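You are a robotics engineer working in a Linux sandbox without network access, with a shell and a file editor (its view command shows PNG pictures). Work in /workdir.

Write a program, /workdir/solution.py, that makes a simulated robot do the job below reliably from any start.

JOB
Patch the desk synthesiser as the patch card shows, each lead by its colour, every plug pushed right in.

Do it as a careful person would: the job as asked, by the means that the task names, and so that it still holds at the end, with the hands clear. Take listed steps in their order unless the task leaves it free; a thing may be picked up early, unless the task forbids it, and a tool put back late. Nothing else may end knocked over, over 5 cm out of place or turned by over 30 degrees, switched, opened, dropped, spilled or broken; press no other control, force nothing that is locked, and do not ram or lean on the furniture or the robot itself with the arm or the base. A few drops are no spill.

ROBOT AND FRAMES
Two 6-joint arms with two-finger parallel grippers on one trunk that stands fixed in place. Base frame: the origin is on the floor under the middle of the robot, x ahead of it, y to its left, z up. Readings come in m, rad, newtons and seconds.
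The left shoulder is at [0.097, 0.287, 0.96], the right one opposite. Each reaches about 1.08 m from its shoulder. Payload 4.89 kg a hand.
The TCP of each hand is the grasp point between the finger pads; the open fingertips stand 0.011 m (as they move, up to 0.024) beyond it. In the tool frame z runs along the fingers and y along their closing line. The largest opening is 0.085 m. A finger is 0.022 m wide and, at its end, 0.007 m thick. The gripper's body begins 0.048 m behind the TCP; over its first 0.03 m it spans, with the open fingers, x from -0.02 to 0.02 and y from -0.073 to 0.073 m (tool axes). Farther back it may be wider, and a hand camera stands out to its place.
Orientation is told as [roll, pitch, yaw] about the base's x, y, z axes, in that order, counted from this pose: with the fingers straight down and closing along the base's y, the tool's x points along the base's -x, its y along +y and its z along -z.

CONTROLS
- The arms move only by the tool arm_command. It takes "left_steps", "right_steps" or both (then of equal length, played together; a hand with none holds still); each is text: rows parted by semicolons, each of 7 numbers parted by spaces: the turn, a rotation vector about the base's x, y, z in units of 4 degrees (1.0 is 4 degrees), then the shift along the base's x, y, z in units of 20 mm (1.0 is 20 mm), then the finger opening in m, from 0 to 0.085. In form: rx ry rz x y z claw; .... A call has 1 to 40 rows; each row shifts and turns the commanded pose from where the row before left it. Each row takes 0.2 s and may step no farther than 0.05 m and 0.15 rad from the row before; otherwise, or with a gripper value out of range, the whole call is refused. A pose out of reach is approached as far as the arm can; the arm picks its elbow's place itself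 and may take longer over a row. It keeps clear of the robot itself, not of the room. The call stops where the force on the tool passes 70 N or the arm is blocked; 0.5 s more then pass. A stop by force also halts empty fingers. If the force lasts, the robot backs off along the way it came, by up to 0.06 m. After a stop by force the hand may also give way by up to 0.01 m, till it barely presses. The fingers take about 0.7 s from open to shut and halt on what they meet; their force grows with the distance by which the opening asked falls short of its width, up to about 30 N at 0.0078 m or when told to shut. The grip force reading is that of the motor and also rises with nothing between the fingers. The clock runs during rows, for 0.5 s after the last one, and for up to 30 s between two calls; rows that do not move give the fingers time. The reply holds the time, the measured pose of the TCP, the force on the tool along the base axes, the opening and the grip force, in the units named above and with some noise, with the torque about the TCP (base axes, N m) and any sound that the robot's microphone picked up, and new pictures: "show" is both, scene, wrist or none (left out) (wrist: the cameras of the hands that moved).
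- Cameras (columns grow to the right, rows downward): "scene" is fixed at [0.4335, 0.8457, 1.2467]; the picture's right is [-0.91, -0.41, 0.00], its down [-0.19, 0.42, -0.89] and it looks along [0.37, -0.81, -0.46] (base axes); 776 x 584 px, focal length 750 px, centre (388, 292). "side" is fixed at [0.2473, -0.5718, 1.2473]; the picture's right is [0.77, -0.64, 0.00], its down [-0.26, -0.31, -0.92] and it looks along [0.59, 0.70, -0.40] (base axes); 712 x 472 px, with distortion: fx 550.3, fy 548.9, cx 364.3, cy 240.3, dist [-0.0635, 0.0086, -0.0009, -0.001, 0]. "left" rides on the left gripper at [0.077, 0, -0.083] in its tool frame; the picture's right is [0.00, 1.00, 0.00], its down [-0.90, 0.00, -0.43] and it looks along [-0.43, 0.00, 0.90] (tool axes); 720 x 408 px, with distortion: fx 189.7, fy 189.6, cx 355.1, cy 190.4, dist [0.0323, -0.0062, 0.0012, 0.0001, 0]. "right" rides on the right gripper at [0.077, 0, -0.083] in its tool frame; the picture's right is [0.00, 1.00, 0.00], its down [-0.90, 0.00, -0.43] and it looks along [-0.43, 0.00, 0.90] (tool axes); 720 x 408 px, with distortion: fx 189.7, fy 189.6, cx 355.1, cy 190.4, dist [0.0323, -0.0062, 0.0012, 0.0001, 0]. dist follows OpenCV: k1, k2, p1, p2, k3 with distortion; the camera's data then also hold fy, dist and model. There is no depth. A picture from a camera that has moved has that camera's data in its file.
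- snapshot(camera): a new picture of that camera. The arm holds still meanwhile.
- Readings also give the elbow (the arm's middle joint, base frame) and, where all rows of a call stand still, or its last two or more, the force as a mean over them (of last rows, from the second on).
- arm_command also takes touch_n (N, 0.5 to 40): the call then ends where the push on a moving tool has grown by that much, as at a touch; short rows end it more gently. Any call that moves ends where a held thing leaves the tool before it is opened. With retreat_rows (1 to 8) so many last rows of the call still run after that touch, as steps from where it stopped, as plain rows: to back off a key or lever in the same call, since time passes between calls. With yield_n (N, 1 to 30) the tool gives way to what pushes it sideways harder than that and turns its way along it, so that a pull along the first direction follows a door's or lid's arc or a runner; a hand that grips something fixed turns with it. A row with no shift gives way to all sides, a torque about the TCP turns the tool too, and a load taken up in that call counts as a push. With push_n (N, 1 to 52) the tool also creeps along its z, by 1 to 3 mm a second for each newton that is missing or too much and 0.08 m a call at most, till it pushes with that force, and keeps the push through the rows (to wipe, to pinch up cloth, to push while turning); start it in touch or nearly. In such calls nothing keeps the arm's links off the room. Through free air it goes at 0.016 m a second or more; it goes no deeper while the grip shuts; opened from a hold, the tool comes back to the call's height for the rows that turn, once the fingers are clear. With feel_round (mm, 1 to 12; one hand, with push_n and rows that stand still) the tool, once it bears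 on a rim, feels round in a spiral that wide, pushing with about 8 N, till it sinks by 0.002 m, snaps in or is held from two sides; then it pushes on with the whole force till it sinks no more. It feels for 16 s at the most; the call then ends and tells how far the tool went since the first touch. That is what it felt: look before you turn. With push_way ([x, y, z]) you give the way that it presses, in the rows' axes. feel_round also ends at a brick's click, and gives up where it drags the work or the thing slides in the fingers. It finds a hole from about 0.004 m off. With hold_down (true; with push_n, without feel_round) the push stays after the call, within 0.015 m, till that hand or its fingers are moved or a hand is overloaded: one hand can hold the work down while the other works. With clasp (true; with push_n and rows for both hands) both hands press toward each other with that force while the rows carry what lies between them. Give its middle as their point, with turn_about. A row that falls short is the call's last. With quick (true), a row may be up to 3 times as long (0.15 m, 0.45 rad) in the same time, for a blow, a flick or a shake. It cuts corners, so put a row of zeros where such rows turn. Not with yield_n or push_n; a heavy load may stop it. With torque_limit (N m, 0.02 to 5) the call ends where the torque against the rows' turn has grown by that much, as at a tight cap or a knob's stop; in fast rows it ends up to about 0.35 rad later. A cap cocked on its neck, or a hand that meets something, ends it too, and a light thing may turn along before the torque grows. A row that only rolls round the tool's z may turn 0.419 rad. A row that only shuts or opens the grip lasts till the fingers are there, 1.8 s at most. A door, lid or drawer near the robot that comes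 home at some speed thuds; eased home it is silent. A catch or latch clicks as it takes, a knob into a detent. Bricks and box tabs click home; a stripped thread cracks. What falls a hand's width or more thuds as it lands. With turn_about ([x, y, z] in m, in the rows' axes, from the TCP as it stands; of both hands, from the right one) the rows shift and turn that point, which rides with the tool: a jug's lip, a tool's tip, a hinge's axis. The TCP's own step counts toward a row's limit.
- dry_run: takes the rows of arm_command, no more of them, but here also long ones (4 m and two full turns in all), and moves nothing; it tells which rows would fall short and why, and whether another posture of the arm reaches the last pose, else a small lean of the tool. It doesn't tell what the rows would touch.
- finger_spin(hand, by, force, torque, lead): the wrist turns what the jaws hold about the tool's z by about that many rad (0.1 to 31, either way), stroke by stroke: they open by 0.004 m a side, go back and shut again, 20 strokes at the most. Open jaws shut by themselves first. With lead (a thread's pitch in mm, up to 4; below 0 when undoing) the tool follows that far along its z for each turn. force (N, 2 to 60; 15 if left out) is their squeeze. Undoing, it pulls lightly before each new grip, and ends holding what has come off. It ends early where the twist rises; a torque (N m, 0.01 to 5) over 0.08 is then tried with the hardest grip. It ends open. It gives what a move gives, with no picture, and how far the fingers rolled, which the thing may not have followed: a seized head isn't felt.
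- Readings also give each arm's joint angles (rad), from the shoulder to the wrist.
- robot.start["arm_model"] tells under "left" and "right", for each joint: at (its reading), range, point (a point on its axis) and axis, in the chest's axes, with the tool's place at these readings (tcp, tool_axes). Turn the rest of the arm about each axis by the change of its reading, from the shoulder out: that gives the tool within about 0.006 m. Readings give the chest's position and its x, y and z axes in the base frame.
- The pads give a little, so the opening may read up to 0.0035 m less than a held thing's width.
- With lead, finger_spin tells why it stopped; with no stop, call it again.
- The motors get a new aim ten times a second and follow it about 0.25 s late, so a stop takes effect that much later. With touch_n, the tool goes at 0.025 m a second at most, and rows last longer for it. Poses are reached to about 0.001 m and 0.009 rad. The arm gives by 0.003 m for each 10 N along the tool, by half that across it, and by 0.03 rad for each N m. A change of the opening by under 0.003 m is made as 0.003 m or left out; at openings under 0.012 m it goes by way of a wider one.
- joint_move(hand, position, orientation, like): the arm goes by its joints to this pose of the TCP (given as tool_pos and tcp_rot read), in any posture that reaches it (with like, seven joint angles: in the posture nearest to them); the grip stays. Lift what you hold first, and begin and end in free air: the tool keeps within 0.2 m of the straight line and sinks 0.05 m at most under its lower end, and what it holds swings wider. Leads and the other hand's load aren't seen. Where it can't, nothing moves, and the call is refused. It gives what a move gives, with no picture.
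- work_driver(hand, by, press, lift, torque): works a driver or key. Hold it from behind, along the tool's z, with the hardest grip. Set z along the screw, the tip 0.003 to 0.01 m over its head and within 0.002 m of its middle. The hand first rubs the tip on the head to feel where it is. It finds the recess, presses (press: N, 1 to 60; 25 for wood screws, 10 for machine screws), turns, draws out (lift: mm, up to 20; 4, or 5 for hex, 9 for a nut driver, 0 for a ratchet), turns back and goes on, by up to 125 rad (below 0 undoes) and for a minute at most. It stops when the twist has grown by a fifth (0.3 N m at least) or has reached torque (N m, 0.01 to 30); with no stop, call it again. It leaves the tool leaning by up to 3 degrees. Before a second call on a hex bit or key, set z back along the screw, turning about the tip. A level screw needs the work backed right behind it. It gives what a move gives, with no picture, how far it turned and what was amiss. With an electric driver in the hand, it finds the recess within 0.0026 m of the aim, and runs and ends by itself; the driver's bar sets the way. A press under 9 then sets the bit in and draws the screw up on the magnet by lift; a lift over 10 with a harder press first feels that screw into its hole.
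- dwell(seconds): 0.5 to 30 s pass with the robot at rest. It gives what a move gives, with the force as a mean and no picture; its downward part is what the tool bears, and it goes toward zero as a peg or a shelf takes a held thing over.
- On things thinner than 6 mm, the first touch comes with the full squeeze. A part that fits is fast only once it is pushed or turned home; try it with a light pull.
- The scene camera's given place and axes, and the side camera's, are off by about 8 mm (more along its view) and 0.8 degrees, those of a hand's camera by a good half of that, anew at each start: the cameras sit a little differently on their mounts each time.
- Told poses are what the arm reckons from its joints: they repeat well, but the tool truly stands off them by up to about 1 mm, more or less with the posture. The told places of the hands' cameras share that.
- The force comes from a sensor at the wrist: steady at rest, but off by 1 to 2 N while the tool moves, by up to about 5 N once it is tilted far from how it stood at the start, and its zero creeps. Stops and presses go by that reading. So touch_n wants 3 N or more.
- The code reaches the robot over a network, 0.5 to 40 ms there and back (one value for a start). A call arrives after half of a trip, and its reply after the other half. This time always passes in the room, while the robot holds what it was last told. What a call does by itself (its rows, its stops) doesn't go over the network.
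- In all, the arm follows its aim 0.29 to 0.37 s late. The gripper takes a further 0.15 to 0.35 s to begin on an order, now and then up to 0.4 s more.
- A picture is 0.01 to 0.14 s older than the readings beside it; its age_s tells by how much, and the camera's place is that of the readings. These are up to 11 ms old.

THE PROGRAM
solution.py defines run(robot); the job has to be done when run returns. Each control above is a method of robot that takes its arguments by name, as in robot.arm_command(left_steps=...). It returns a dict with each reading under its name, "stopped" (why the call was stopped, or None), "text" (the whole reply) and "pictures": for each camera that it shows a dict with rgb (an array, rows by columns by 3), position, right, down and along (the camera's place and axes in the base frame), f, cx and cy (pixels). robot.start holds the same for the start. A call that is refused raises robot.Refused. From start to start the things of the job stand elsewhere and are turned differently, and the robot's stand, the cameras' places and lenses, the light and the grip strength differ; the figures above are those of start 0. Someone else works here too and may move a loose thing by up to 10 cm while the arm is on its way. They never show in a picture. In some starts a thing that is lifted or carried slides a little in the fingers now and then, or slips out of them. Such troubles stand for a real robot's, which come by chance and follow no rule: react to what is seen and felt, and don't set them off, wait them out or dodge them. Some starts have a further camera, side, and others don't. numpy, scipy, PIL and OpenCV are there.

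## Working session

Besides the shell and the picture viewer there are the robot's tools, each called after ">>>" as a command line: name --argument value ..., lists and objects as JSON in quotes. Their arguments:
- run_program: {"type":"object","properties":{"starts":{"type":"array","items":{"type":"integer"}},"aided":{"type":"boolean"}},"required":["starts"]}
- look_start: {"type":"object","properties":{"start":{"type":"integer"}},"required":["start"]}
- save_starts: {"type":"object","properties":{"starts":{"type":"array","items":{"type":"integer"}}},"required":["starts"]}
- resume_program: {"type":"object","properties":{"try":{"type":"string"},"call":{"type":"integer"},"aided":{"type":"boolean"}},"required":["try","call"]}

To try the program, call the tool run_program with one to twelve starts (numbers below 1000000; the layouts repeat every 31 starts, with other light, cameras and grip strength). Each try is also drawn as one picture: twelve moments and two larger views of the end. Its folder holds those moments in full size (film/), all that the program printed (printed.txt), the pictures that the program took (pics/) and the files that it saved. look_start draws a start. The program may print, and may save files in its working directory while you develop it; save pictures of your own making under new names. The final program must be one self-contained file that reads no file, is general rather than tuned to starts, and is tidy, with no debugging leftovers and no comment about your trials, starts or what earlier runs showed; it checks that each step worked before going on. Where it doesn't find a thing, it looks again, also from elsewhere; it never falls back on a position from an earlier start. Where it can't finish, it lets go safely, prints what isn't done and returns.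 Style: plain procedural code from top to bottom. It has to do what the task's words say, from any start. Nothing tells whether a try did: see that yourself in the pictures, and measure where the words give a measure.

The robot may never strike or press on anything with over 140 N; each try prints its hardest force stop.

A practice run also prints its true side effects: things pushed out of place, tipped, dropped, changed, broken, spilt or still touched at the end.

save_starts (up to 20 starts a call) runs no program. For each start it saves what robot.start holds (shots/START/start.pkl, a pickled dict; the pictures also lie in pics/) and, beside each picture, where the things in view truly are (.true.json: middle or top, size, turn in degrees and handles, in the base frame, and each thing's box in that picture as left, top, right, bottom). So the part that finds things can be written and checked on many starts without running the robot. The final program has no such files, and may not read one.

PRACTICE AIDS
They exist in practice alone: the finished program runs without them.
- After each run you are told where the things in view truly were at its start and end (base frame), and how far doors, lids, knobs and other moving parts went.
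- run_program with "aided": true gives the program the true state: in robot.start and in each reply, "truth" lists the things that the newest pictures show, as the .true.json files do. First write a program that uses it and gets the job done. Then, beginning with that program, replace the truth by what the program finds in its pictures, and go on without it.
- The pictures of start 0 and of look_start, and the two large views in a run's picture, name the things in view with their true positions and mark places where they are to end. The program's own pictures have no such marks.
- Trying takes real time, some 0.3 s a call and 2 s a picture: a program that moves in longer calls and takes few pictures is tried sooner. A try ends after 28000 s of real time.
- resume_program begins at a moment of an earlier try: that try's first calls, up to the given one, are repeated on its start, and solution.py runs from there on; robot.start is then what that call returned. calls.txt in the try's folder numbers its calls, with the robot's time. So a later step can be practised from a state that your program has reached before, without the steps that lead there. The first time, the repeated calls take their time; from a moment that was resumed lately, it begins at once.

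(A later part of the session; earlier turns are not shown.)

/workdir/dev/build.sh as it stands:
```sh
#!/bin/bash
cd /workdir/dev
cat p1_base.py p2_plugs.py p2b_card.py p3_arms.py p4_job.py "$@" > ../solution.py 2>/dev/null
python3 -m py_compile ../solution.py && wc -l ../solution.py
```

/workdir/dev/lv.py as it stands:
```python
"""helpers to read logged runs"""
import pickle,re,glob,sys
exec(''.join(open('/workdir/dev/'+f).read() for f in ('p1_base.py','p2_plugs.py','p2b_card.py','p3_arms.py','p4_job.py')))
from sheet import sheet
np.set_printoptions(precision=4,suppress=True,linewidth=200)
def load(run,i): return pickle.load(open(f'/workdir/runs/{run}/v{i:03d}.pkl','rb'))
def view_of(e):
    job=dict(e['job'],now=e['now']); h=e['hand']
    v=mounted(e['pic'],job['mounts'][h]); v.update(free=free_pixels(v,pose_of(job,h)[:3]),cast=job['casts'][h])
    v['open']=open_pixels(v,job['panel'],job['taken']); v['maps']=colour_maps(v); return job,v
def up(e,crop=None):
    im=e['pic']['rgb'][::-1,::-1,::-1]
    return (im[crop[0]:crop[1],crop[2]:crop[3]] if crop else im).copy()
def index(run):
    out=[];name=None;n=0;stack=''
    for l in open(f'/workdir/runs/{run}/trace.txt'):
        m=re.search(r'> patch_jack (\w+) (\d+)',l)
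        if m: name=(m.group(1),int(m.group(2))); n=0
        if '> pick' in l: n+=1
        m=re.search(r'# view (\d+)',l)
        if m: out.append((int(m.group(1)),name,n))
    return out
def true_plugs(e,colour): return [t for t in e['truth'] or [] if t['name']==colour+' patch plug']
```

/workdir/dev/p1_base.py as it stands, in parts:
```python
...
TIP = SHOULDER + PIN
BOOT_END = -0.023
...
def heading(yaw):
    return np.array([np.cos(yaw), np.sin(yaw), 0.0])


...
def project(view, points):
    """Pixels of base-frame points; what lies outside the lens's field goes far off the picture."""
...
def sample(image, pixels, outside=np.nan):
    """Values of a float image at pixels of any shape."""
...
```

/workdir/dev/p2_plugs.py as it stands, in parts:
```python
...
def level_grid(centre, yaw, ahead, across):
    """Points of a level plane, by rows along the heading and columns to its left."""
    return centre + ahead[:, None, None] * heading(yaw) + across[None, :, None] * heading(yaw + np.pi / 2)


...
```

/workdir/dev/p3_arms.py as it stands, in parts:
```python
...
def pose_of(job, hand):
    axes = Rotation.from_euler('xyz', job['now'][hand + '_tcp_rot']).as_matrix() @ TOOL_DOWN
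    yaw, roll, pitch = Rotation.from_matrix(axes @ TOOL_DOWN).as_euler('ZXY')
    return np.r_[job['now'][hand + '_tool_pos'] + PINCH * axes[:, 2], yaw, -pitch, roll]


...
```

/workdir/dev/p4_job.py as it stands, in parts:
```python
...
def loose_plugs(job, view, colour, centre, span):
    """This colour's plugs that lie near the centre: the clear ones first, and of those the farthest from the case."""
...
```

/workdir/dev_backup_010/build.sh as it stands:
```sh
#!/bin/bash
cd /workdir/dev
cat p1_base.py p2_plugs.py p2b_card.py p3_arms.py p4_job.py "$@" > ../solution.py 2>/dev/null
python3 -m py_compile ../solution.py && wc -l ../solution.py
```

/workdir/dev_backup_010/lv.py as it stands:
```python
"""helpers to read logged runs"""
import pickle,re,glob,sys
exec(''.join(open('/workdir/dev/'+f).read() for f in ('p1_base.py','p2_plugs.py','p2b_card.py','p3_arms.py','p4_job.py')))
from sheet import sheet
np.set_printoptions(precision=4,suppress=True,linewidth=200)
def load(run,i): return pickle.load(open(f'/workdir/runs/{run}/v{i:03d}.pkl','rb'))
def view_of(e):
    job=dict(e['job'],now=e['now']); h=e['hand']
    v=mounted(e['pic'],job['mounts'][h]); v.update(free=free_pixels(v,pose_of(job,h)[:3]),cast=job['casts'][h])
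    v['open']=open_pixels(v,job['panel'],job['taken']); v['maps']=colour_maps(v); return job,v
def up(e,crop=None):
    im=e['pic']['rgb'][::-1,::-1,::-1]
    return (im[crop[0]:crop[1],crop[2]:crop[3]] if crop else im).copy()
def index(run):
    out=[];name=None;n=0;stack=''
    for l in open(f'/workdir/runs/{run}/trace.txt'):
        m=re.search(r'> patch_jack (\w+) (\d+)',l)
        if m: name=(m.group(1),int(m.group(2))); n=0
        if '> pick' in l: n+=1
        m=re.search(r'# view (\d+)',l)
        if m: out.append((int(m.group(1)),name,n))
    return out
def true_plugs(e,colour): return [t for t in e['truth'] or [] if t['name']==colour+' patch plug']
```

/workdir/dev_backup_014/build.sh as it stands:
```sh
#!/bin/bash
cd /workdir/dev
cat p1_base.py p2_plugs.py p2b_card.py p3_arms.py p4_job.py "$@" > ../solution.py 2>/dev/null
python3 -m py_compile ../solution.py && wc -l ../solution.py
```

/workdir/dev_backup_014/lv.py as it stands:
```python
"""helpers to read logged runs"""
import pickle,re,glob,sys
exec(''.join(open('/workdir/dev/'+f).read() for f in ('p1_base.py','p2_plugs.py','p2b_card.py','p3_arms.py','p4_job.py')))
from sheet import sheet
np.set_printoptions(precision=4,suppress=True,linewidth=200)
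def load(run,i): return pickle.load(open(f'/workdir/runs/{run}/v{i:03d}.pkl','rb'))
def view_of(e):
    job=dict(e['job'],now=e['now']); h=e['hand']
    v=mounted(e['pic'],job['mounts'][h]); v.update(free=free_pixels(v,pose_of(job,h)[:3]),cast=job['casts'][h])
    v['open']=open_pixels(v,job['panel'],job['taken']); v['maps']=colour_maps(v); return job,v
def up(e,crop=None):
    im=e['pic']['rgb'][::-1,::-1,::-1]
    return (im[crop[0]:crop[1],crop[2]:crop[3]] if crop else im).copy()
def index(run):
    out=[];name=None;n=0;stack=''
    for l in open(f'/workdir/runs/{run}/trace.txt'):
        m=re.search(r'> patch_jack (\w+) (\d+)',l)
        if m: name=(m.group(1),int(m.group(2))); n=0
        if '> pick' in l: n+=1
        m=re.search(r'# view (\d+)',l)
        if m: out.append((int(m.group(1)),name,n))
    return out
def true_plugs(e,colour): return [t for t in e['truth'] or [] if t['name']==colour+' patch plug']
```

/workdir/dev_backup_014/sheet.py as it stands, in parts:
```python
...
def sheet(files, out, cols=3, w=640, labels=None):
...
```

View /workdir/view/k11.png

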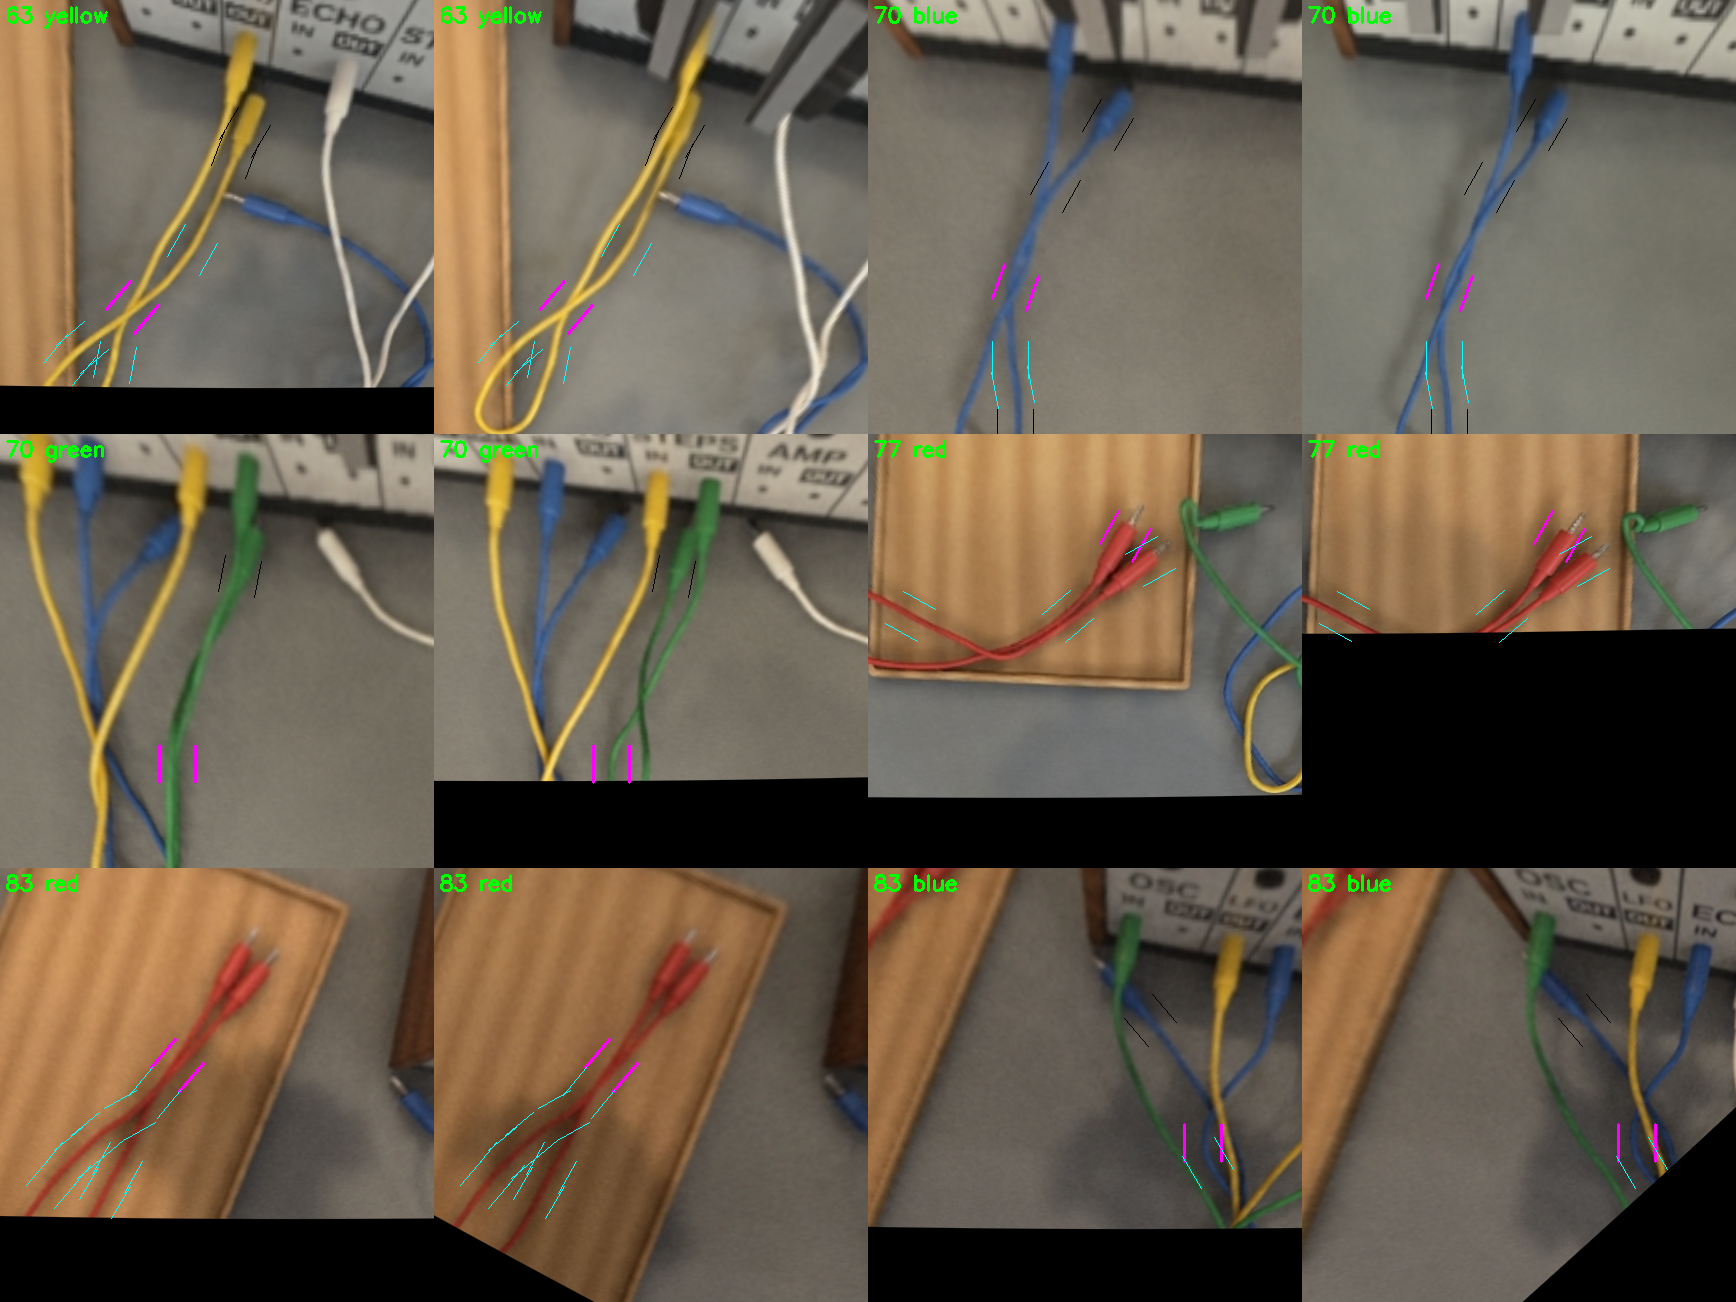

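```bash
cd /workdir/dev; cat > k12.py <<'EOF'
exec(open("lv.py").read())
ims=[];lab=[]
for run,i,col in [('013_start85',20,'blue'),('013_start85',22,'blue'),('013_start90',34,'white'),('013_start75',34,'white'),('013_start75',74,'red')]:
    e=load(run,i); job,v=view_of(e); P=pose_of(job,e['hand'])
    ps=loose_plugs(job,v,col,P,0.06)
    print(run,i,[np.r_[p[:3],np.degrees(p[3])] for p in ps],[(t['centre'],t['yaw']) for t in true_plugs(e,col)])
    p=min(ps,key=lambda p:np.linalg.norm(p[:2]-P[:2]))
    st=np.arange(-0.05,0.05,0.00025); grid=level_grid(p[:3],0,-st,-st)
    im=sample(v['rgb'].astype(np.float32),project(v,grid),0.0)[...,::-1].astype(np.uint8).copy()
    q=lambda x:tuple(int((grid[0,0][j]-x[j])/0.00025) for j in (1,0))
    for p in ps:
        cv2.line(im,q(p[:3]+BOOT_END*heading(p[3])),q(p[:3]+TIP*heading(p[3])),(255,0,255),1)
    ims.append(im); lab.append(run[-2:]+' %d'%i)
sheet(ims,'/workdir/view/k12.png',cols=3,w=400,labels=lab)
EOF
python3 k12.py
```

```text
013_start85 20 [array([ 0.8697,  0.2396,  0.7504, 34.5093])] [([0.871, 0.24, 0.751], -61.0)]
013_start85 22 [array([ 0.821 ,  0.2571,  0.7504, 37.0289])] [([0.823, 0.258, 0.751], -60.0)]
013_start90 34 [array([  0.8427,  -0.2282,   0.7509, -40.1284])] [([0.844, -0.228, 0.751], -118.0), ([0.828, -0.003, 0.78], -114.0)]
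013_start75 34 [array([  0.9016,  -0.3287,   0.7506, -20.9998])] [([0.903, -0.328, 0.751], -99.0), ([0.841, -0.111, 0.78], -94.0)]
013_start75 74 [array([ 0.9044,  0.2595,  0.7506, 20.1929])] [([0.853, 0.051, 0.78], -94.0), ([0.906, 0.26, 0.751], -5.0)]
```

View /workdir/view/k12.png

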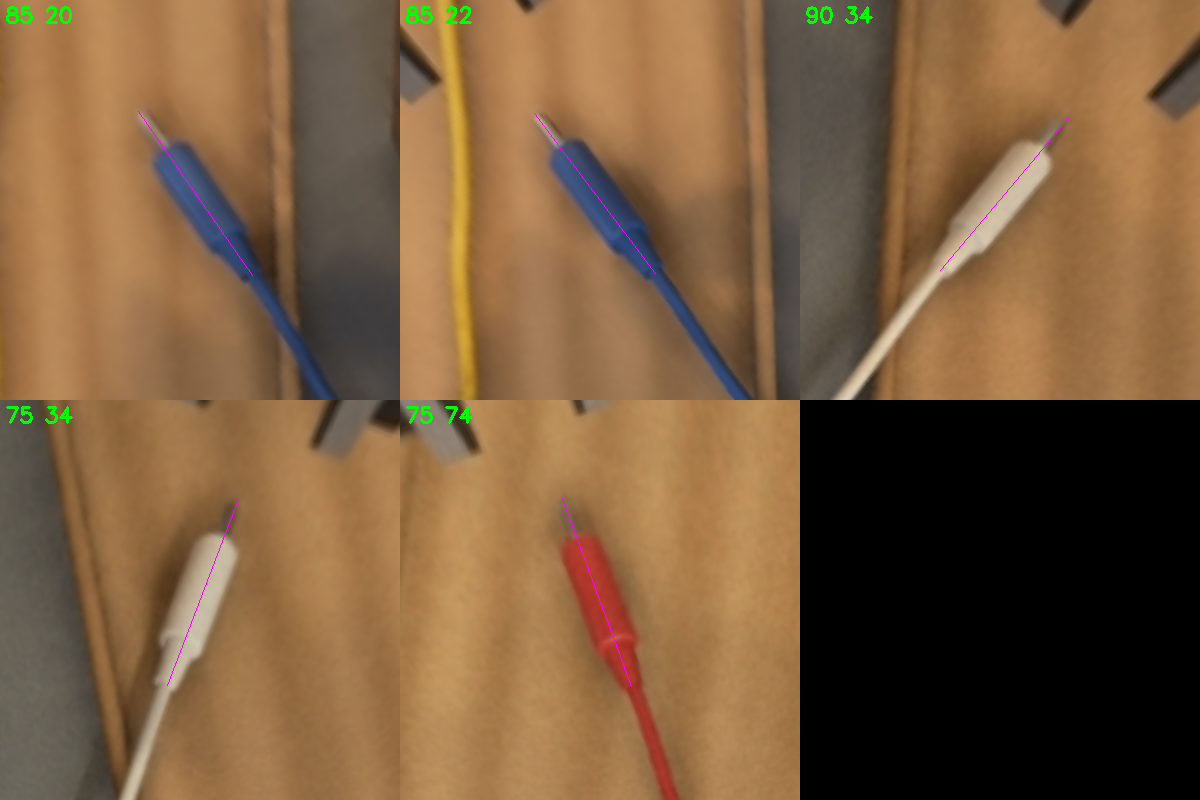

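```bash
cd /workdir/dev; ./build.sh log_tail.py
```

```text
1394 ../solution.py
```

>>> run_program --starts '[95,97,98,99,100,102,103,104]'

```text
start 95: the program ran to its end; ended at 827 s after 394 calls; force stops 0; side effects: none; picture: runs/015_start95/film.png
truly, at the start (base frame, m): yellow patch lead middle [0.751, 0.268, 0.747]; yellow patch plug middle [0.882, 0.284, 0.75], turned -90.0 degrees; yellow patch plug middle [0.882, 0.253, 0.75], turned -90.0 degrees; green patch lead middle [0.757, -0.363, 0.747]; green patch plug middle [0.887, -0.349, 0.75], turned -90.0 degrees; green patch plug middle [0.887, -0.38, 0.75], turned -90.0 degrees; red patch lead middle [0.751, 0.33, 0.747]; red patch plug middle [0.882, 0.346, 0.75], turned -90.0 degrees; red patch plug middle [0.882, 0.315, 0.75], turned -90.0 degrees; blue patch lead middle [0.751, 0.207, 0.747]; blue patch plug middle [0.882, 0.222, 0.75], turned -90.0 degrees; blue patch plug middle [0.881, 0.191, 0.75], turned -90.0 degrees; white patch lead middle [0.757, -0.279, 0.747]; white patch plug middle [0.888, -0.265, 0.75], turned -90.0 degrees; white patch plug middle [0.888, -0.296, 0.75], turned -90.0 degrees
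truly, at the end (base frame, m): yellow patch lead middle [0.689, -0.022, 0.761]; yellow patch plug middle [0.8, 0.028, 0.78], turned -80.0 degrees; yellow patch plug middle [0.814, -0.052, 0.78], turned 99.0 degrees; green patch lead middle [0.696, -0.022, 0.767]; green patch plug middle [0.791, 0.081, 0.78], turned 100.0 degrees; green patch plug middle [0.819, -0.079, 0.78], turned -81.0 degrees; red patch lead middle [0.711, -0.068, 0.767]; red patch plug middle [0.795, 0.054, 0.78], turned -80.0 degrees; red patch plug middle [0.832, -0.159, 0.78], turned 100.0 degrees; blue patch lead middle [0.717, -0.106, 0.763]; blue patch plug middle [0.805, 0.001, 0.78], turned -80.0 degrees; blue patch plug middle [0.836, -0.185, 0.78], turned -81.0 degrees; white patch lead middle [0.696, -0.084, 0.759]; white patch plug middle [0.81, -0.026, 0.78], turned 101.0 degrees; white patch plug middle [0.822, -0.105, 0.78], turned -81.0 degrees; left lead tray middle [0.777, 0.269, 0.745], turned -90.0 degrees
fails 0 real 1718

start 97: the program ran to its end; ended at 798 s after 391 calls; force stops 0; side effects: none; picture: runs/015_start97/film.png
truly, at the start (base frame, m): yellow patch lead middle [0.79, 0.272, 0.747]; yellow patch plug middle [0.919, 0.295, 0.75], turned -86.0 degrees; yellow patch plug middle [0.921, 0.264, 0.75], turned -86.0 degrees; green patch lead middle [0.757, -0.36, 0.747]; green patch plug middle [0.888, -0.344, 0.75], turned -90.0 degrees; green patch plug middle [0.888, -0.375, 0.75], turned -90.0 degrees; red patch lead middle [0.786, 0.334, 0.747]; red patch plug middle [0.915, 0.357, 0.75], turned -86.0 degrees; red patch plug middle [0.917, 0.326, 0.75], turned -86.0 degrees; blue patch lead middle [0.793, 0.21, 0.747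]; blue patch plug middle [0.923, 0.233, 0.75], turned -86.0 degrees; blue patch plug middle [0.925, 0.203, 0.75], turned -86.0 degrees; white patch lead middle [0.757, -0.276, 0.747]; white patch plug middle [0.887, -0.26, 0.75], turned -90.0 degrees; white patch plug middle [0.887, -0.291, 0.75], turned -90.0 degrees; right lead tray middle [0.784, -0.318, 0.745], turned -90.0 degrees
truly, at the end (base frame, m): yellow patch lead middle [0.723, -0.003, 0.757]; yellow patch plug middle [0.844, -0.044, 0.78], turned -86.0 degrees; yellow patch plug middle [0.838, 0.036, 0.78], turned -86.0 degrees; green patch lead middle [0.73, 0.003, 0.761]; green patch plug middle [0.834, 0.09, 0.78], turned 95.0 degrees; green patch plug middle [0.846, -0.071, 0.78], turned -86.0 degrees; red patch lead middle [0.744, -0.049, 0.768]; red patch plug middle [0.836, 0.063, 0.78], turned -86.0 degrees; red patch plug middle [0.85, -0.152, 0.78], turned 93.0 degrees; blue patch lead middle [0.741, -0.092, 0.765]; blue patch plug middle [0.838, 0.009, 0.78], turned -85.0 degrees; blue patch plug middle [0.853, -0.179, 0.78], turned -86.0 degrees; white patch lead middle [0.724, -0.057, 0.756]; white patch plug middle [0.842, -0.017, 0.78], turned -85.0 degrees; white patch plug middle [0.848, -0.098, 0.78], turned -86.0 degrees; right lead tray middle [0.784, -0.318, 0.745], turned -90.0 degrees
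fails 0 real 1682

start 98: the program ran to its end; ended at 811 s after 391 calls; force stops 0; side effects: none; picture: runs/015_start98/film.png
truly, at the start (base frame, m): yellow patch lead middle [0.802, 0.363, 0.747]; yellow patch plug middle [0.93, 0.39, 0.75], turned -85.0 degrees; yellow patch plug middle [0.933, 0.359, 0.75], turned -85.0 degrees; green patch lead middle [0.748, -0.267, 0.747]; green patch plug middle [0.88, -0.267, 0.75], turned -97.0 degrees; green patch plug middle [0.876, -0.298, 0.75], turned -97.0 degrees; red patch lead middle [0.796, 0.425, 0.747]; red patch plug middle [0.925, 0.451, 0.75], turned -85.0 degrees; red patch plug middle [0.927, 0.42, 0.75], turned -85.0 degrees; blue patch lead middle [0.807, 0.301, 0.747]; blue patch plug middle [0.935, 0.328, 0.75], turned -85.0 degrees; blue patch plug middle [0.938, 0.297, 0.75], turned -85.0 degrees; white patch lead middle [0.758, -0.184, 0.747]; white patch plug middle [0.889, -0.184, 0.75], turned -97.0 degrees; white patch plug middle [0.886, -0.214, 0.75], turned -97.0 degrees; left lead tray middle [0.828, 0.365, 0.745], turned -85.0 degrees
truly, at the end (base frame, m): yellow patch lead middle [0.7, 0.158, 0.758]; yellow patch plug middle [0.822, 0.166, 0.78], turned -102.0 degrees; yellow patch plug middle [0.805, 0.088, 0.78], turned -103.0 degrees; green patch lead middle [0.705, 0.159, 0.766]; green patch plug middle [0.833, 0.219, 0.78], turned -103.0 degrees; green patch plug middle [0.799, 0.061, 0.78], turned -103.0 degrees; red patch lead middle [0.711, 0.108, 0.769]; red patch plug middle [0.828, 0.193, 0.78], turned -102.0 degrees; red patch plug middle [0.781, -0.018, 0.78], turned 75.0 degrees; blue patch lead middle [0.697, 0.07, 0.757];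 blue patch plug middle [0.817, 0.14, 0.78], turned -102.0 degrees; blue patch plug middle [0.774, -0.044, 0.78], turned -103.0 degrees; white patch lead middle [0.685, 0.101, 0.76]; white patch plug middle [0.81, 0.114, 0.78], turned 115.0 degrees; white patch plug middle [0.793, 0.035, 0.78], turned -103.0 degrees; empty can middle [0.445, -0.61, 0.957], turned 180.0 degrees
fails 0 real 1685

start 99: the program ran to its end; ended at 784 s after 378 calls; force stops 0; side effects: none; picture: runs/015_start99/film.png
truly, at the start (base frame, m): yellow patch lead middle [0.785, 0.32, 0.747]; yellow patch plug middle [0.915, 0.339, 0.75], turned -88.0 degrees; yellow patch plug middle [0.916, 0.308, 0.75], turned -88.0 degrees; green patch lead middle [0.762, -0.314, 0.747]; green patch plug middle [0.894, -0.313, 0.75], turned -96.0 degrees; green patch plug middle [0.89, -0.344, 0.75], turned -96.0 degrees; red patch lead middle [0.784, 0.382, 0.747]; red patch plug middle [0.914, 0.401, 0.75], turned -88.0 degrees; red patch plug middle [0.914, 0.37, 0.75], turned -88.0 degrees; blue patch lead middle [0.787, 0.258, 0.747]; blue patch plug middle [0.917, 0.277, 0.75], turned -88.0 degrees; blue patch plug middle [0.918, 0.246, 0.75], turned -88.0 degrees; white patch lead middle [0.771, -0.23, 0.747]; white patch plug middle [0.903, -0.229, 0.75], turned -96.0 degrees; white patch plug middle [0.899, -0.26, 0.75], turned -96.0 degrees; right lead tray middle [0.793, -0.275, 0.745], turned -96.0 degrees
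truly, at the end (base frame, m): yellow patch lead middle [0.694, 0.072, 0.765]; yellow patch plug middle [0.814, 0.112, 0.78], turned -85.0 degrees; yellow patch plug middle [0.82, 0.032, 0.78], turned -86.0 degrees; green patch lead middle [0.702, 0.075, 0.773]; green patch plug middle [0.81, 0.166, 0.78], turned 95.0 degrees; green patch plug middle [0.823, 0.005, 0.78], turned -86.0 degrees; red patch lead middle [0.721, 0.024, 0.771]; red patch plug middle [0.812, 0.139, 0.78], turned -85.0 degrees; red patch plug middle [0.828, -0.076, 0.78], turned 94.0 degrees; blue patch lead middle [0.723, -0.008, 0.762]; blue patch plug middle [0.816, 0.086, 0.78], turned -85.0 degrees; blue patch plug middle [0.831, -0.103, 0.78], turned 94.0 degrees; white patch lead middle [0.705, 0.021, 0.763]; white patch plug middle [0.819, 0.059, 0.78], turned 95.0 degrees; white patch plug middle [0.825, -0.022, 0.78], turned -86.0 degrees; right lead tray middle [0.793, -0.275, 0.745], turned -96.0 degrees
fails 0 real 1670

start 100: the program ran to its end; ended at 758 s after 372 calls; force stops 0; side effects: none; picture: runs/015_start100/film.png
truly, at the start (base frame, m): yellow patch lead middle [0.79, 0.276, 0.747]; yellow patch plug middle [0.921, 0.277, 0.75], turned -96.0 degrees; yellow patch plug middle [0.918, 0.246, 0.75], turned -96.0 degrees; green patch lead middle [0.742, -0.391, 0.747]; green patch plug middle [0.872, -0.373, 0.75], turned -89.0 degrees; green patch plug middle [0.872, -0.404, 0.75], turned -89.0 degrees; red patch lead middle [0.797, 0.337, 0.747]; red patch plug middle [0.928, 0.339, 0.75], turned -96.0 degrees; red patch plug middle [0.925, 0.308, 0.75], turned -96.0 degrees; blue patch lead middle [0.784, 0.214, 0.747];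 blue patch plug middle [0.915, 0.215, 0.75], turned -96.0 degrees; blue patch plug middle [0.911, 0.185, 0.75], turned -96.0 degrees; white patch lead middle [0.74, -0.307, 0.747]; white patch plug middle [0.87, -0.289, 0.75], turned -89.0 degrees; white patch plug middle [0.871, -0.32, 0.75], turned -89.0 degrees
truly, at the end (base frame, m): yellow patch lead middle [0.712, 0.05, 0.76]; yellow patch plug middle [0.821, -0.023, 0.78], turned -104.0 degrees; yellow patch plug middle [0.84, 0.056, 0.78], turned -103.0 degrees; green patch lead middle [0.723, 0.05, 0.767]; green patch plug middle [0.853, 0.108, 0.78], turned -103.0 degrees; green patch plug middle [0.815, -0.049, 0.78], turned -104.0 degrees; red patch lead middle [0.727, -0.001, 0.771]; red patch plug middle [0.846, 0.082, 0.78], turned -103.0 degrees; red patch plug middle [0.797, -0.128, 0.78], turned -99.0 degrees; blue patch lead middle [0.715, -0.033, 0.76]; blue patch plug middle [0.833, 0.03, 0.78], turned -103.0 degrees; blue patch plug middle [0.789, -0.154, 0.78], turned -104.0 degrees; white patch lead middle [0.7, -0.005, 0.764]; white patch plug middle [0.827, 0.003, 0.78], turned -104.0 degrees; white patch plug middle [0.809, -0.076, 0.78], turned -104.0 degrees; right lead tray middle [0.767, -0.349, 0.745], turned -89.0 degrees
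fails 0 real 1626

start 102: the program ran to its end; ended at 828 s after 391 calls; force stops 0; side effects: none; picture: runs/015_start102/film.png
truly, at the start (base frame, m): yellow patch lead middle [0.776, 0.334, 0.747]; yellow patch plug middle [0.907, 0.345, 0.75], turned -92.0 degrees; yellow patch plug middle [0.905, 0.314, 0.75], turned -92.0 degrees; green patch lead middle [0.767, -0.323, 0.747]; green patch plug middle [0.896, -0.3, 0.75], turned -87.0 degrees; green patch plug middle [0.898, -0.331, 0.75], turned -87.0 degrees; red patch lead middle [0.779, 0.396, 0.747]; red patch plug middle [0.909, 0.407, 0.75], turned -92.0 degrees; red patch plug middle [0.908, 0.375, 0.75], turned -92.0 degrees; blue patch lead middle [0.773, 0.273, 0.747]; blue patch plug middle [0.904, 0.282, 0.75], turned -92.0 degrees; blue patch plug middle [0.903, 0.252, 0.75], turned -92.0 degrees; white patch lead middle [0.762, -0.239, 0.747]; white patch plug middle [0.891, -0.216, 0.75], turned -87.0 degrees; white patch plug middle [0.893, -0.247, 0.75], turned -87.0 degrees; left lead tray middle [0.802, 0.333, 0.745], turned -92.0 degrees
truly, at the end (base frame, m): yellow patch lead middle [0.698, 0.029, 0.758]; yellow patch plug middle [0.813, 0.084, 0.78], turned -84.0 degrees; yellow patch plug middle [0.82, 0.003, 0.78], turned -84.0 degrees; green patch lead middle [0.708, 0.039, 0.766]; green patch plug middle [0.809, 0.137, 0.78], turned 100.0 degrees; green patch plug middle [0.824, -0.024, 0.78], turned -85.0 degrees; red patch lead middle [0.72, -0.007, 0.767]; red patch plug middle [0.811, 0.11, 0.78], turned -84.0 degrees; red patch plug middle [0.831, -0.104, 0.78], turned 96.0 degrees; blue patch lead middle [0.72, -0.043, 0.764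]; blue patch plug middle [0.817, 0.057, 0.78], turned -84.0 degrees; blue patch plug middle [0.834, -0.131, 0.78], turned -84.0 degrees; white patch lead middle [0.704, -0.023, 0.756]; white patch plug middle [0.819, 0.03, 0.78], turned -84.0 degrees; white patch plug middle [0.826, -0.051, 0.78], turned -85.0 degrees; right lead tray middle [0.791, -0.28, 0.745], turned -87.0 degrees
fails 0 real 1760

start 103: the program ran to its end; ended at 809 s after 393 calls; force stops 0; side effects: none; picture: runs/015_start103/film.png
truly, at the start (base frame, m): yellow patch lead middle [0.788, 0.32, 0.747]; yellow patch plug middle [0.918, 0.342, 0.75], turned -87.0 degrees; yellow patch plug middle [0.919, 0.311, 0.75], turned -87.0 degrees; green patch lead middle [0.761, -0.33, 0.747]; green patch plug middle [0.892, -0.319, 0.75], turned -92.0 degrees; green patch plug middle [0.891, -0.35, 0.75], turned -92.0 degrees; red patch lead middle [0.785, 0.382, 0.747]; red patch plug middle [0.915, 0.404, 0.75], turned -87.0 degrees; red patch plug middle [0.916, 0.373, 0.75], turned -87.0 degrees; blue patch lead middle [0.791, 0.258, 0.747]; blue patch plug middle [0.921, 0.28, 0.75], turned -87.0 degrees; blue patch plug middle [0.922, 0.249, 0.75], turned -87.0 degrees; white patch lead middle [0.764, -0.246, 0.747]; white patch plug middle [0.895, -0.235, 0.75], turned -92.0 degrees; white patch plug middle [0.894, -0.266, 0.75], turned -92.0 degrees; right lead tray middle [0.789, -0.29, 0.745], turned -92.0 degrees
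truly, at the end (base frame, m): yellow patch lead middle [0.695, 0.042, 0.766]; yellow patch plug middle [0.811, 0.08, 0.78], turned -86.0 degrees; yellow patch plug middle [0.816, -0.001, 0.78], turned 92.0 degrees; green patch lead middle [0.7, 0.038, 0.771]; green patch plug middle [0.808, 0.133, 0.78], turned 94.0 degrees; green patch plug middle [0.818, -0.028, 0.78], turned -86.0 degrees; red patch lead middle [0.716, -0.008, 0.773]; red patch plug middle [0.81, 0.107, 0.78], turned -86.0 degrees; red patch plug middle [0.823, -0.109, 0.78], turned 94.0 degrees; blue patch lead middle [0.714, -0.043, 0.764]; blue patch plug middle [0.813, 0.053, 0.78], turned -86.0 degrees; blue patch plug middle [0.825, -0.136, 0.78], turned -84.0 degrees; white patch lead middle [0.702, -0.008, 0.757]; white patch plug middle [0.815, 0.026, 0.78], turned 94.0 degrees; white patch plug middle [0.818, -0.055, 0.78], turned -87.0 degrees; right lead tray middle [0.789, -0.29, 0.745], turned -92.0 degrees
fails 0 real 1723

start 104: the program ran to its end; ended at 799 s after 373 calls; force stops 0; side effects: none; picture: runs/015_start104/film.png
truly, at the start (base frame, m): yellow patch lead middle [0.777, 0.229, 0.747]; yellow patch plug middle [0.908, 0.237, 0.75], turned -93.0 degrees; yellow patch plug middle [0.906, 0.206, 0.75], turned -93.0 degrees; green patch lead middle [0.759, -0.411, 0.747]; green patch plug middle [0.891, -0.413, 0.75], turned -98.0 degrees; green patch plug middle [0.887, -0.444, 0.75], turned -98.0 degrees; red patch lead middle [0.781, 0.291, 0.747]; red patch plug middle [0.912, 0.299, 0.75], turned -93.0 degrees; red patch plug middle [0.91, 0.268, 0.75], turned -93.0 degrees; blue patch lead middle [0.774, 0.167, 0.747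]; blue patch plug middle [0.905, 0.175, 0.75], turned -93.0 degrees; blue patch plug middle [0.903, 0.144, 0.75], turned -93.0 degrees; white patch lead middle [0.771, -0.328, 0.747]; white patch plug middle [0.902, -0.33, 0.75], turned -98.0 degrees; white patch plug middle [0.898, -0.361, 0.75], turned -98.0 degrees; right lead tray middle [0.791, -0.373, 0.745], turned -98.0 degrees
truly, at the end (base frame, m): yellow patch lead middle [0.673, -0.037, 0.758]; yellow patch plug middle [0.796, -0.074, 0.78], turned -83.0 degrees; yellow patch plug middle [0.787, 0.007, 0.78], turned -83.0 degrees; green patch lead middle [0.683, -0.034, 0.761]; green patch plug middle [0.781, 0.06, 0.78], turned 97.0 degrees; green patch plug middle [0.8, -0.1, 0.78], turned -84.0 degrees; red patch lead middle [0.701, -0.082, 0.771]; red patch plug middle [0.785, 0.034, 0.78], turned -83.0 degrees; red patch plug middle [0.81, -0.181, 0.78], turned 97.0 degrees; blue patch lead middle [0.697, -0.124, 0.763]; blue patch plug middle [0.791, -0.02, 0.78], turned -83.0 degrees; blue patch plug middle [0.813, -0.208, 0.78], turned -83.0 degrees; white patch lead middle [0.677, -0.098, 0.765]; white patch plug middle [0.794, -0.047, 0.78], turned -84.0 degrees; white patch plug middle [0.803, -0.127, 0.78], turned -84.0 degrees; right lead tray middle [0.791, -0.373, 0.745], turned -98.0 degrees
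fails 0 real 1661
```

```bash
cd /workdir/dev; cp -r /workdir/dev /workdir/dev_backup_015; rm /workdir/dev_backup_015/cardviews.pkl; python3 tr.py 015_start95 015_start97 015_start98 015_start99 015_start100 015_start102 015_start103 015_start104 | cut -c1-230
```

```text
== 015_start95
 o o
white 7 c28 t52 r59: o P(y-0.0 l0.21 r0.00 w24) roll0.000 [-22.7:5 -18.6:12 -14.9:12S -14.8:6]
white 4 c59 t121 r190: o P(y-0.2 l0.03 r0.28 w18) LD o P(y-0.4 l0.21 r0.00 w24) roll0.000 [-22.9:2x -20.7:11 -16.6:16 -14.8:17S -14.8:6]
blue 3 c107 t219 r365: o P(y-0.0 l0.21 r0.00 w24) roll-0.00 [-23.3:4 -20.1:13 -15.9:14S -15.9:6]
blue 10 c138 t286 r503: o P(y0.3 l0.03 r-0.28 w18) LD o P(y0.4 l0.21 r0.00 w24) roll-0.50 [-22.2:6 -20.2:16 -15.5:15S -15.5:5]
yellow 2 c185 t382 r699: o P(y-0.0 l0.21 r0.00 w24) roll-0.00 [-23.9:8 -20.3:14 -17.7:21 -14.2:17S -14.1:7]
yellow 5 c216 t447 r845: o P(y0.5 l0.21 r0.00 w24) roll-0.00 [-23.1:4 -19.2:10 -16.4:14S -16.3:5]
green 6 c246 t510 r996: o P(y-0.0 l0.21 r0.00 w24) roll0.000 [-23.2:5 -19.7:15 -15.0:13S -14.9:6]
green 0 c277 t577 r1152: o P(y-0.5 l0.21 r0.00 w24) roll0.000 [-28.9:3x -20.0:2F -20.3:2 -19.8:18 -15.7:17S -15.6:7]
red 1 c309 t646 r1350: o P(y-0.0 l0.03 r0.28 w18) LD o P(y0.0 l0.21 r0.00 w24) roll-0.00 [-22.8:4 -19.1:12 -15.3:12S -15.2:6]
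red 9 c357 t747 r1542: o P(y0.7 l0.21 r0.00 w24) roll-0.30 [-22.3:5 -17.9:11 -16.1:15S -16.2:6]
== 015_start97
 o o
white 7 c28 t51 r62: o P(y-0.0 l0.21 r0.00 w24) roll0.100 [-22.6:8 -20.0:20 -15.9:18S -15.9:8]
white 4 c59 t117 r192: o P(y-0.3 l0.03 r0.28 w18) LD o P(y-0.5 l0.21 r0.00 w24) roll0.000 [-22.7:6 -20.6:16 -15.8:17S -15.8:7]
blue 3 c106 t206 r358: o P(y0.1 l0.21 r0.00 w24) roll-0.00 [-28.4:2x -19.7:3F -19.7:3 -17.0:13S -17.0:6]
blue 10 c138 t276 r505: o P(y0.1 l0.03 r-0.28 w18) LD o P(y0.4 l0.21 r0.00 w24) roll-0.50 [-22.1:6 -17.8:12 -15.6:16S -15.6:9]
yellow 2 c185 t368 r693: o P(y0.1 l0.21 r0.00 w24) roll-0.00 [-23.2:7 -20.9:17 -16.3:20S -16.3:9]
yellow 5 c215 t429 r834: o P(y0.8 l0.21 r0.00 w24) roll-0.00 [-25.9:3x -23.2:9 -21.2:21 -17.1:21S -17.0:10]
green 6 c246 t494 r990: o P(y0.0 l0.21 r0.00 w24) roll0.000 [-21.3:4 -16.8:8 -14.7:11S -14.6:7]
green 0 c277 t560 r1146: o P(y-0.6 l0.21 r0.00 w24) roll0.000 [-23.1:4x -21.2:16 -16.9:19S -16.9:7]
red 1 c307 t624 r1319: o P(y0.1 l0.03 r0.28 w18) LD o P(y0.1 l0.21 r0.00 w24) roll-0.00 [-23.9:2x -22.8:15 -18.7:20S -18.7:8]
red 9 c355 t723 r1521: o P(y0.7 l0.21 r0.00 w24) roll-0.20 [-22.1:7 -17.2:12S -17.1:6]
== 015_start98
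 o o
blue 3 c28 t50 r62: o P(y0.1 l0.21 r0.00 w24) roll-0.00 [-22.2:8 -19.7:19 -15.7:17S -15.7:8]
blue 10 c58 t112 r189: o P(y0.2 l0.03 r-0.28 w18) LD o P(y0.2 l0.21 r0.00 w24) roll-0.00 [-23.9:3x -22.2:11 -17.1:15S -17.1:8]
white 7 c105 t206 r369: o P(y-0.1 l0.21 r0.00 w24) roll0.000 [-23.6:6 -20.3:14 -15.8:16S -15.7:9]
white 4 c136 t273 r501: o c? P(y-0.6 l0.03 r0.28 w18) LD o P(y-0.6 l0.21 r0.00 w24) roll0.000 [-28.8:3x -18.8:3F -19.0:2 -18.7:16 -15.1:14S -15.1:8]
yellow 2 c185 t373 r699: o P(y0.1 l0.21 r0.00 w24) roll-0.10 [-25.9:3x -22.8:10 -20.7:23 -16.4:22S -16.4:7]
yellow 5 c217 t443 r848: o P(y0.3 l0.21 r0.00 w24) roll-0.00 [-22.3:5 -16.2:9S -16.2:5]
green 6 c246 t503 r995: o P(y-0.1 l0.21 r0.00 w24) roll0.000 [-21.8:5 -17.0:9 -15.3:11S -15.3:6]
green 0 c277 t572 r1158: o P(y-1.1 l0.21 r0.00 w24) roll0.400 [-21.8:5 -16.9:10S -16.9:4]
red 1 c306 t633 r1323: o P(y0.1 l0.03 r0.28 w18) LD o P(y0.1 l0.21 r0.00 w24) roll-0.00 [-23.8:5x -21.7:17 -17.4:24S -17.4:7]
red 9 c354 t733 r1514: o P(y0.3 l0.21 r0.00 w24) roll-0.00 [-21.4:6 -17.1:12 -14.5:12S -14.4:5]
== 015_start99
 o o
blue 3 c28 t51 r60: o P(y0.0 l0.21 r0.00 w24) roll-0.00 [-25.0:2x -22.0:10 -19.5:20 -15.2:15S -15.2:4]
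blue 10 c59 t116 r200: o P(y0.1 l0.03 r-0.40 w18) LD U? o P(y0.4 l0.21 r0.00 w24) roll-0.10 [-24.1:2x -22.3:11 -21.7:27 -14.0:14S -14.1:8]
white 7 c111 t220 r404: o P(y-0.1 l0.21 r0.00 w24) roll0.100 [-23.1:3 -18.8:11 -14.7:11S -14.7:5]
white 4 c142 t287 r540: o P(y-0.3 l0.21 r0.00 w24) roll0.000 [-21.5:6 -18.0:11 -14.8:13S -14.8:5]
yellow 2 c172 t349 r674: o P(y0.0 l0.21 r0.00 w24) roll-0.00 [-23.0:5 -18.0:8S -18.0:4]
yellow 5 c202 t414 r822: o P(y0.4 l0.21 r0.00 w24) roll-0.00 [-24.0:2x -22.0:11 -19.4:19 -15.1:17 -13.6:17S -13.5:7]
green 6 c234 t480 r986: o P(y-0.1 l0.21 r0.00 w24) roll0.100 [-22.5:7 -16.8:9S -16.7:2]
green 0 c264 t544 r1139: o P(y-0.8 l0.21 r0.00 w24) roll0.100 [-22.6:6 -18.2:10 -16.2:16S -16.1:4]
red 1 c294 t608 r1311: o P(y0.0 l0.03 r0.28 w18) LD o P(y0.1 l0.21 r0.00 w18) roll-0.00 [-22.9:6 -20.3:15 -16.4:16S -16.5:8]
red 9 c342 t707 r1505: o P(y0.5 l0.21 r0.00 w24) roll-0.00 [-22.6:5 -17.8:8S -17.9:5]
== 015_start100
 o o
blue 3 c28 t50 r57: o P(y-0.1 l0.21 r0.00 w24) roll-0.00 [-22.9:5 -19.4:15 -16.3:16S -16.3:5]
blue 10 c58 t112 r189: o P(y-0.1 l0.03 r-0.28 w18) LD o P(y0.3 l0.21 r0.00 w24) roll-0.00 [-22.6:4 -17.6:9S -17.5:2]
white 7 c104 t200 r364: o P(y0.0 l0.21 r0.00 w24) roll0.000 [-21.7:3 -18.6:9 -14.4:10S -14.4:5]
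white 4 c135 t266 r504: o P(y-0.5 l0.21 r0.00 w24) roll0.000 [-22.1:4 -19.1:13 -15.9:14S -15.9:7]
yellow 2 c165 t328 r642: o P(y-0.1 l0.21 r0.00 w24) roll-0.00 [-25.4:1x -22.2:10 -20.4:22 -15.8:21S -15.8:4]
yellow 5 c197 t394 r785: o P(y0.3 l0.21 r0.00 w24) roll-0.00 [-23.8:2x -22.5:9 -17.0:12S -17.0:4]
green 6 c227 t455 r933: o P(y0.0 l0.21 r0.00 w24) roll0.000 [-22.1:6 -19.8:17 -16.0:15S -16.0:7]
green 0 c258 t522 r1096: o P(y-1.1 l0.21 r0.00 w24) roll0.500 [-22.5:5 -18.6:9 -16.6:15S -16.6:8]
red 1 c288 t586 r1266: o P(y-0.1 l0.03 r0.28 w18) LD o P(y0.0 l0.21 r0.00 w24) roll-0.00 [-22.7:8 -18.2:11S -18.2:3]
red 9 c335 t681 r1463: o P(y0.3 l0.21 r0.00 w24) roll-0.00 [-22.2:4 -16.9:9 -15.4:12S -15.3:5]
== 015_start102
 o o
white 7 c28 t50 r60: o P(y0.1 l0.21 r0.00 w24) roll0.000 [-24.0:1x -21.0:10 -18.9:21 -15.6:18S -15.4:6]
white 4 c60 t122 r192: o P(y-0.1 l0.03 r0.28 w18) LD o P(y-0.5 l0.21 r0.00 w24) roll0.000 [-22.1:4 -18.7:12 -14.1:13S -14.2:1]
blue 3 c107 t216 r367: o P(y-0.0 l0.21 r0.00 w24) roll-0.00 [-22.9:6 -18.3:12 -16.3:15S -16.3:8]
blue 10 c138 t284 r511: o P(y0.2 l0.03 r-0.28 w18) LD o P(y0.4 l0.21 r0.00 w24) roll-0.10 [-23.0:3x -22.3:15 -16.6:18S -16.6:8]
yellow 2 c185 t380 r708: o P(y-0.0 l0.21 r0.00 w24) roll-0.00 [-23.9:4x -23.1:9 -18.0:13S -17.9:5]
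yellow 5 c215 t445 r858: o P(y0.6 l0.21 r0.00 w24) roll-0.00 [-22.2:8 -17.6:11S -17.5:5]
green 6 c244 t508 r1012: o P(y0.1 l0.21 r0.00 w24) roll0.000 [-24.8:2x -21.8:11 -19.8:22 -15.5:17S -15.5:5]
green 0 c276 t580 r1191: o P(y-0.6 l0.21 r0.00 w24) roll0.100 [-22.8:4 -18.1:8 -16.4:16S -16.4:5]
red 1 c306 t645 r1372: o P(y-0.0 l0.03 r0.28 w18) LD o P(y0.1 l0.21 r0.00 w24) roll-0.00 [-21.5:4 -17.3:9 -15.4:16S -15.4:4]
red 9 c354 t747 r1569: o P(y0.7 l0.21 r0.00 w24) roll-0.00 [-23.4:7 -20.8:15 -15.9:18S -15.8:8]
== 015_start103
 o o
white 7 c28 t50 r57: o P(y-0.0 l0.21 r0.00 w24) roll0.000 [-22.5:4 -17.1:9S -17.1:2]
white 4 c58 t115 r184: o P(y-0.2 l0.03 r0.28 w18) LD o P(y-0.3 l0.21 r0.00 w24) roll0.000 [-23.5:4 -19.4:12 -16.7:19S -16.8:4]
blue 3 c105 t208 r362: o P(y0.1 l0.21 r0.00 w24) roll-0.00 [-25.1:0x -22.1:9 -20.0:21 -15.8:16S -15.7:6]
blue 10 c137 t277 r498: o P(y0.1 l0.03 r-0.28 w18) LD o P(y0.4 l0.21 r0.00 w24) roll-0.20 [-22.4:3 -19.3:10 -15.1:11S -15.1:2]
yellow 2 c184 t370 r688: o P(y0.1 l0.21 r0.00 w24) roll-0.00 [-24.7:0x -21.7:8 -19.4:21 -15.8:16S -15.7:6]
yellow 5 c215 t434 r832: o P(y0.5 l0.21 r0.00 w24) roll-0.00 [-22.1:5 -18.0:10 -15.9:15S -15.8:3]
green 6 c245 t497 r983: o P(y-0.0 l0.21 r0.00 w24) roll0.100 [-22.6:5 -20.3:15 -15.7:16S -15.7:3]
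green 0 c276 t564 r1146: o P(y-0.7 l0.21 r0.00 w24) roll0.100 [-22.1:5 -18.7:16 -16.8:15 -14.7:15S -14.7:6]
red 1 c307 t628 r1332: o P(y0.1 l0.03 r0.28 w18) LD o P(y0.2 l0.21 r0.00 w24) roll-0.00 [-24.2:4x -22.2:8 -20.1:19 -16.2:18S -16.2:5]
red 9 c356 t730 r1535: o P(y0.7 l0.21 r0.00 w24) roll-0.00 [-22.2:6 -17.7:10 -15.7:13S -15.8:4]
== 015_start104
 o o
blue 3 c28 t50 r63: o P(y-0.1 l0.21 r0.00 w24) roll-0.00 [-23.0:5 -20.0:13 -14.9:16S -15.0:8]
blue 10 c58 t115 r188: o P(y-0.0 l0.03 r-0.40 w18) LD o P(y0.4 l0.21 r0.00 w24) roll-0.30 [-22.1:2 -17.3:7 -15.1:10S -15.2:6]
white 7 c105 t213 r368: o P(y-0.1 l0.21 r0.00 w24) roll0.000 [-21.9:5 -19.4:14 -15.1:15S -15.1:5]
white 4 c136 t282 r507: o P(y-0.3 l0.21 r0.00 w24) roll0.000 [-22.7:6 -19.5:13 -15.0:13S -15.0:4]
yellow 2 c166 t346 r644: o P(y-0.1 l0.21 r0.00 w24) roll-0.00 [-23.0:6 -18.1:7S -18.0:3]
yellow 5 c196 t412 r783: o P(y0.6 l0.21 r0.00 w24) roll-0.00 [-23.5:4x -22.3:8 -17.9:13S -17.8:5]
green 6 c226 t478 r937: o P(y-0.1 l0.21 r0.00 w24) roll0.000 [-23.8:3x -22.0:8 -17.3:14 -15.5:16S -15.6:5]
green 0 c258 t550 r1101: o P(y-0.8 l0.21 r0.00 w24) roll0.100 [-22.7:5 -19.2:14 -15.7:17S -15.6:5]
red 1 c288 t615 r1285: o P(y-0.1 l0.03 r0.28 w18) LD o P(y0.1 l0.21 r0.00 w24) roll-0.00 [-23.4:5 -18.9:10 -16.8:17S -16.8:8]
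red 9 c336 t718 r1492: o P(y1.1 l0.21 r0.00 w24) roll-0.10 [-23.0:6 -20.8:17 -16.3:17S -16.3:6]
```

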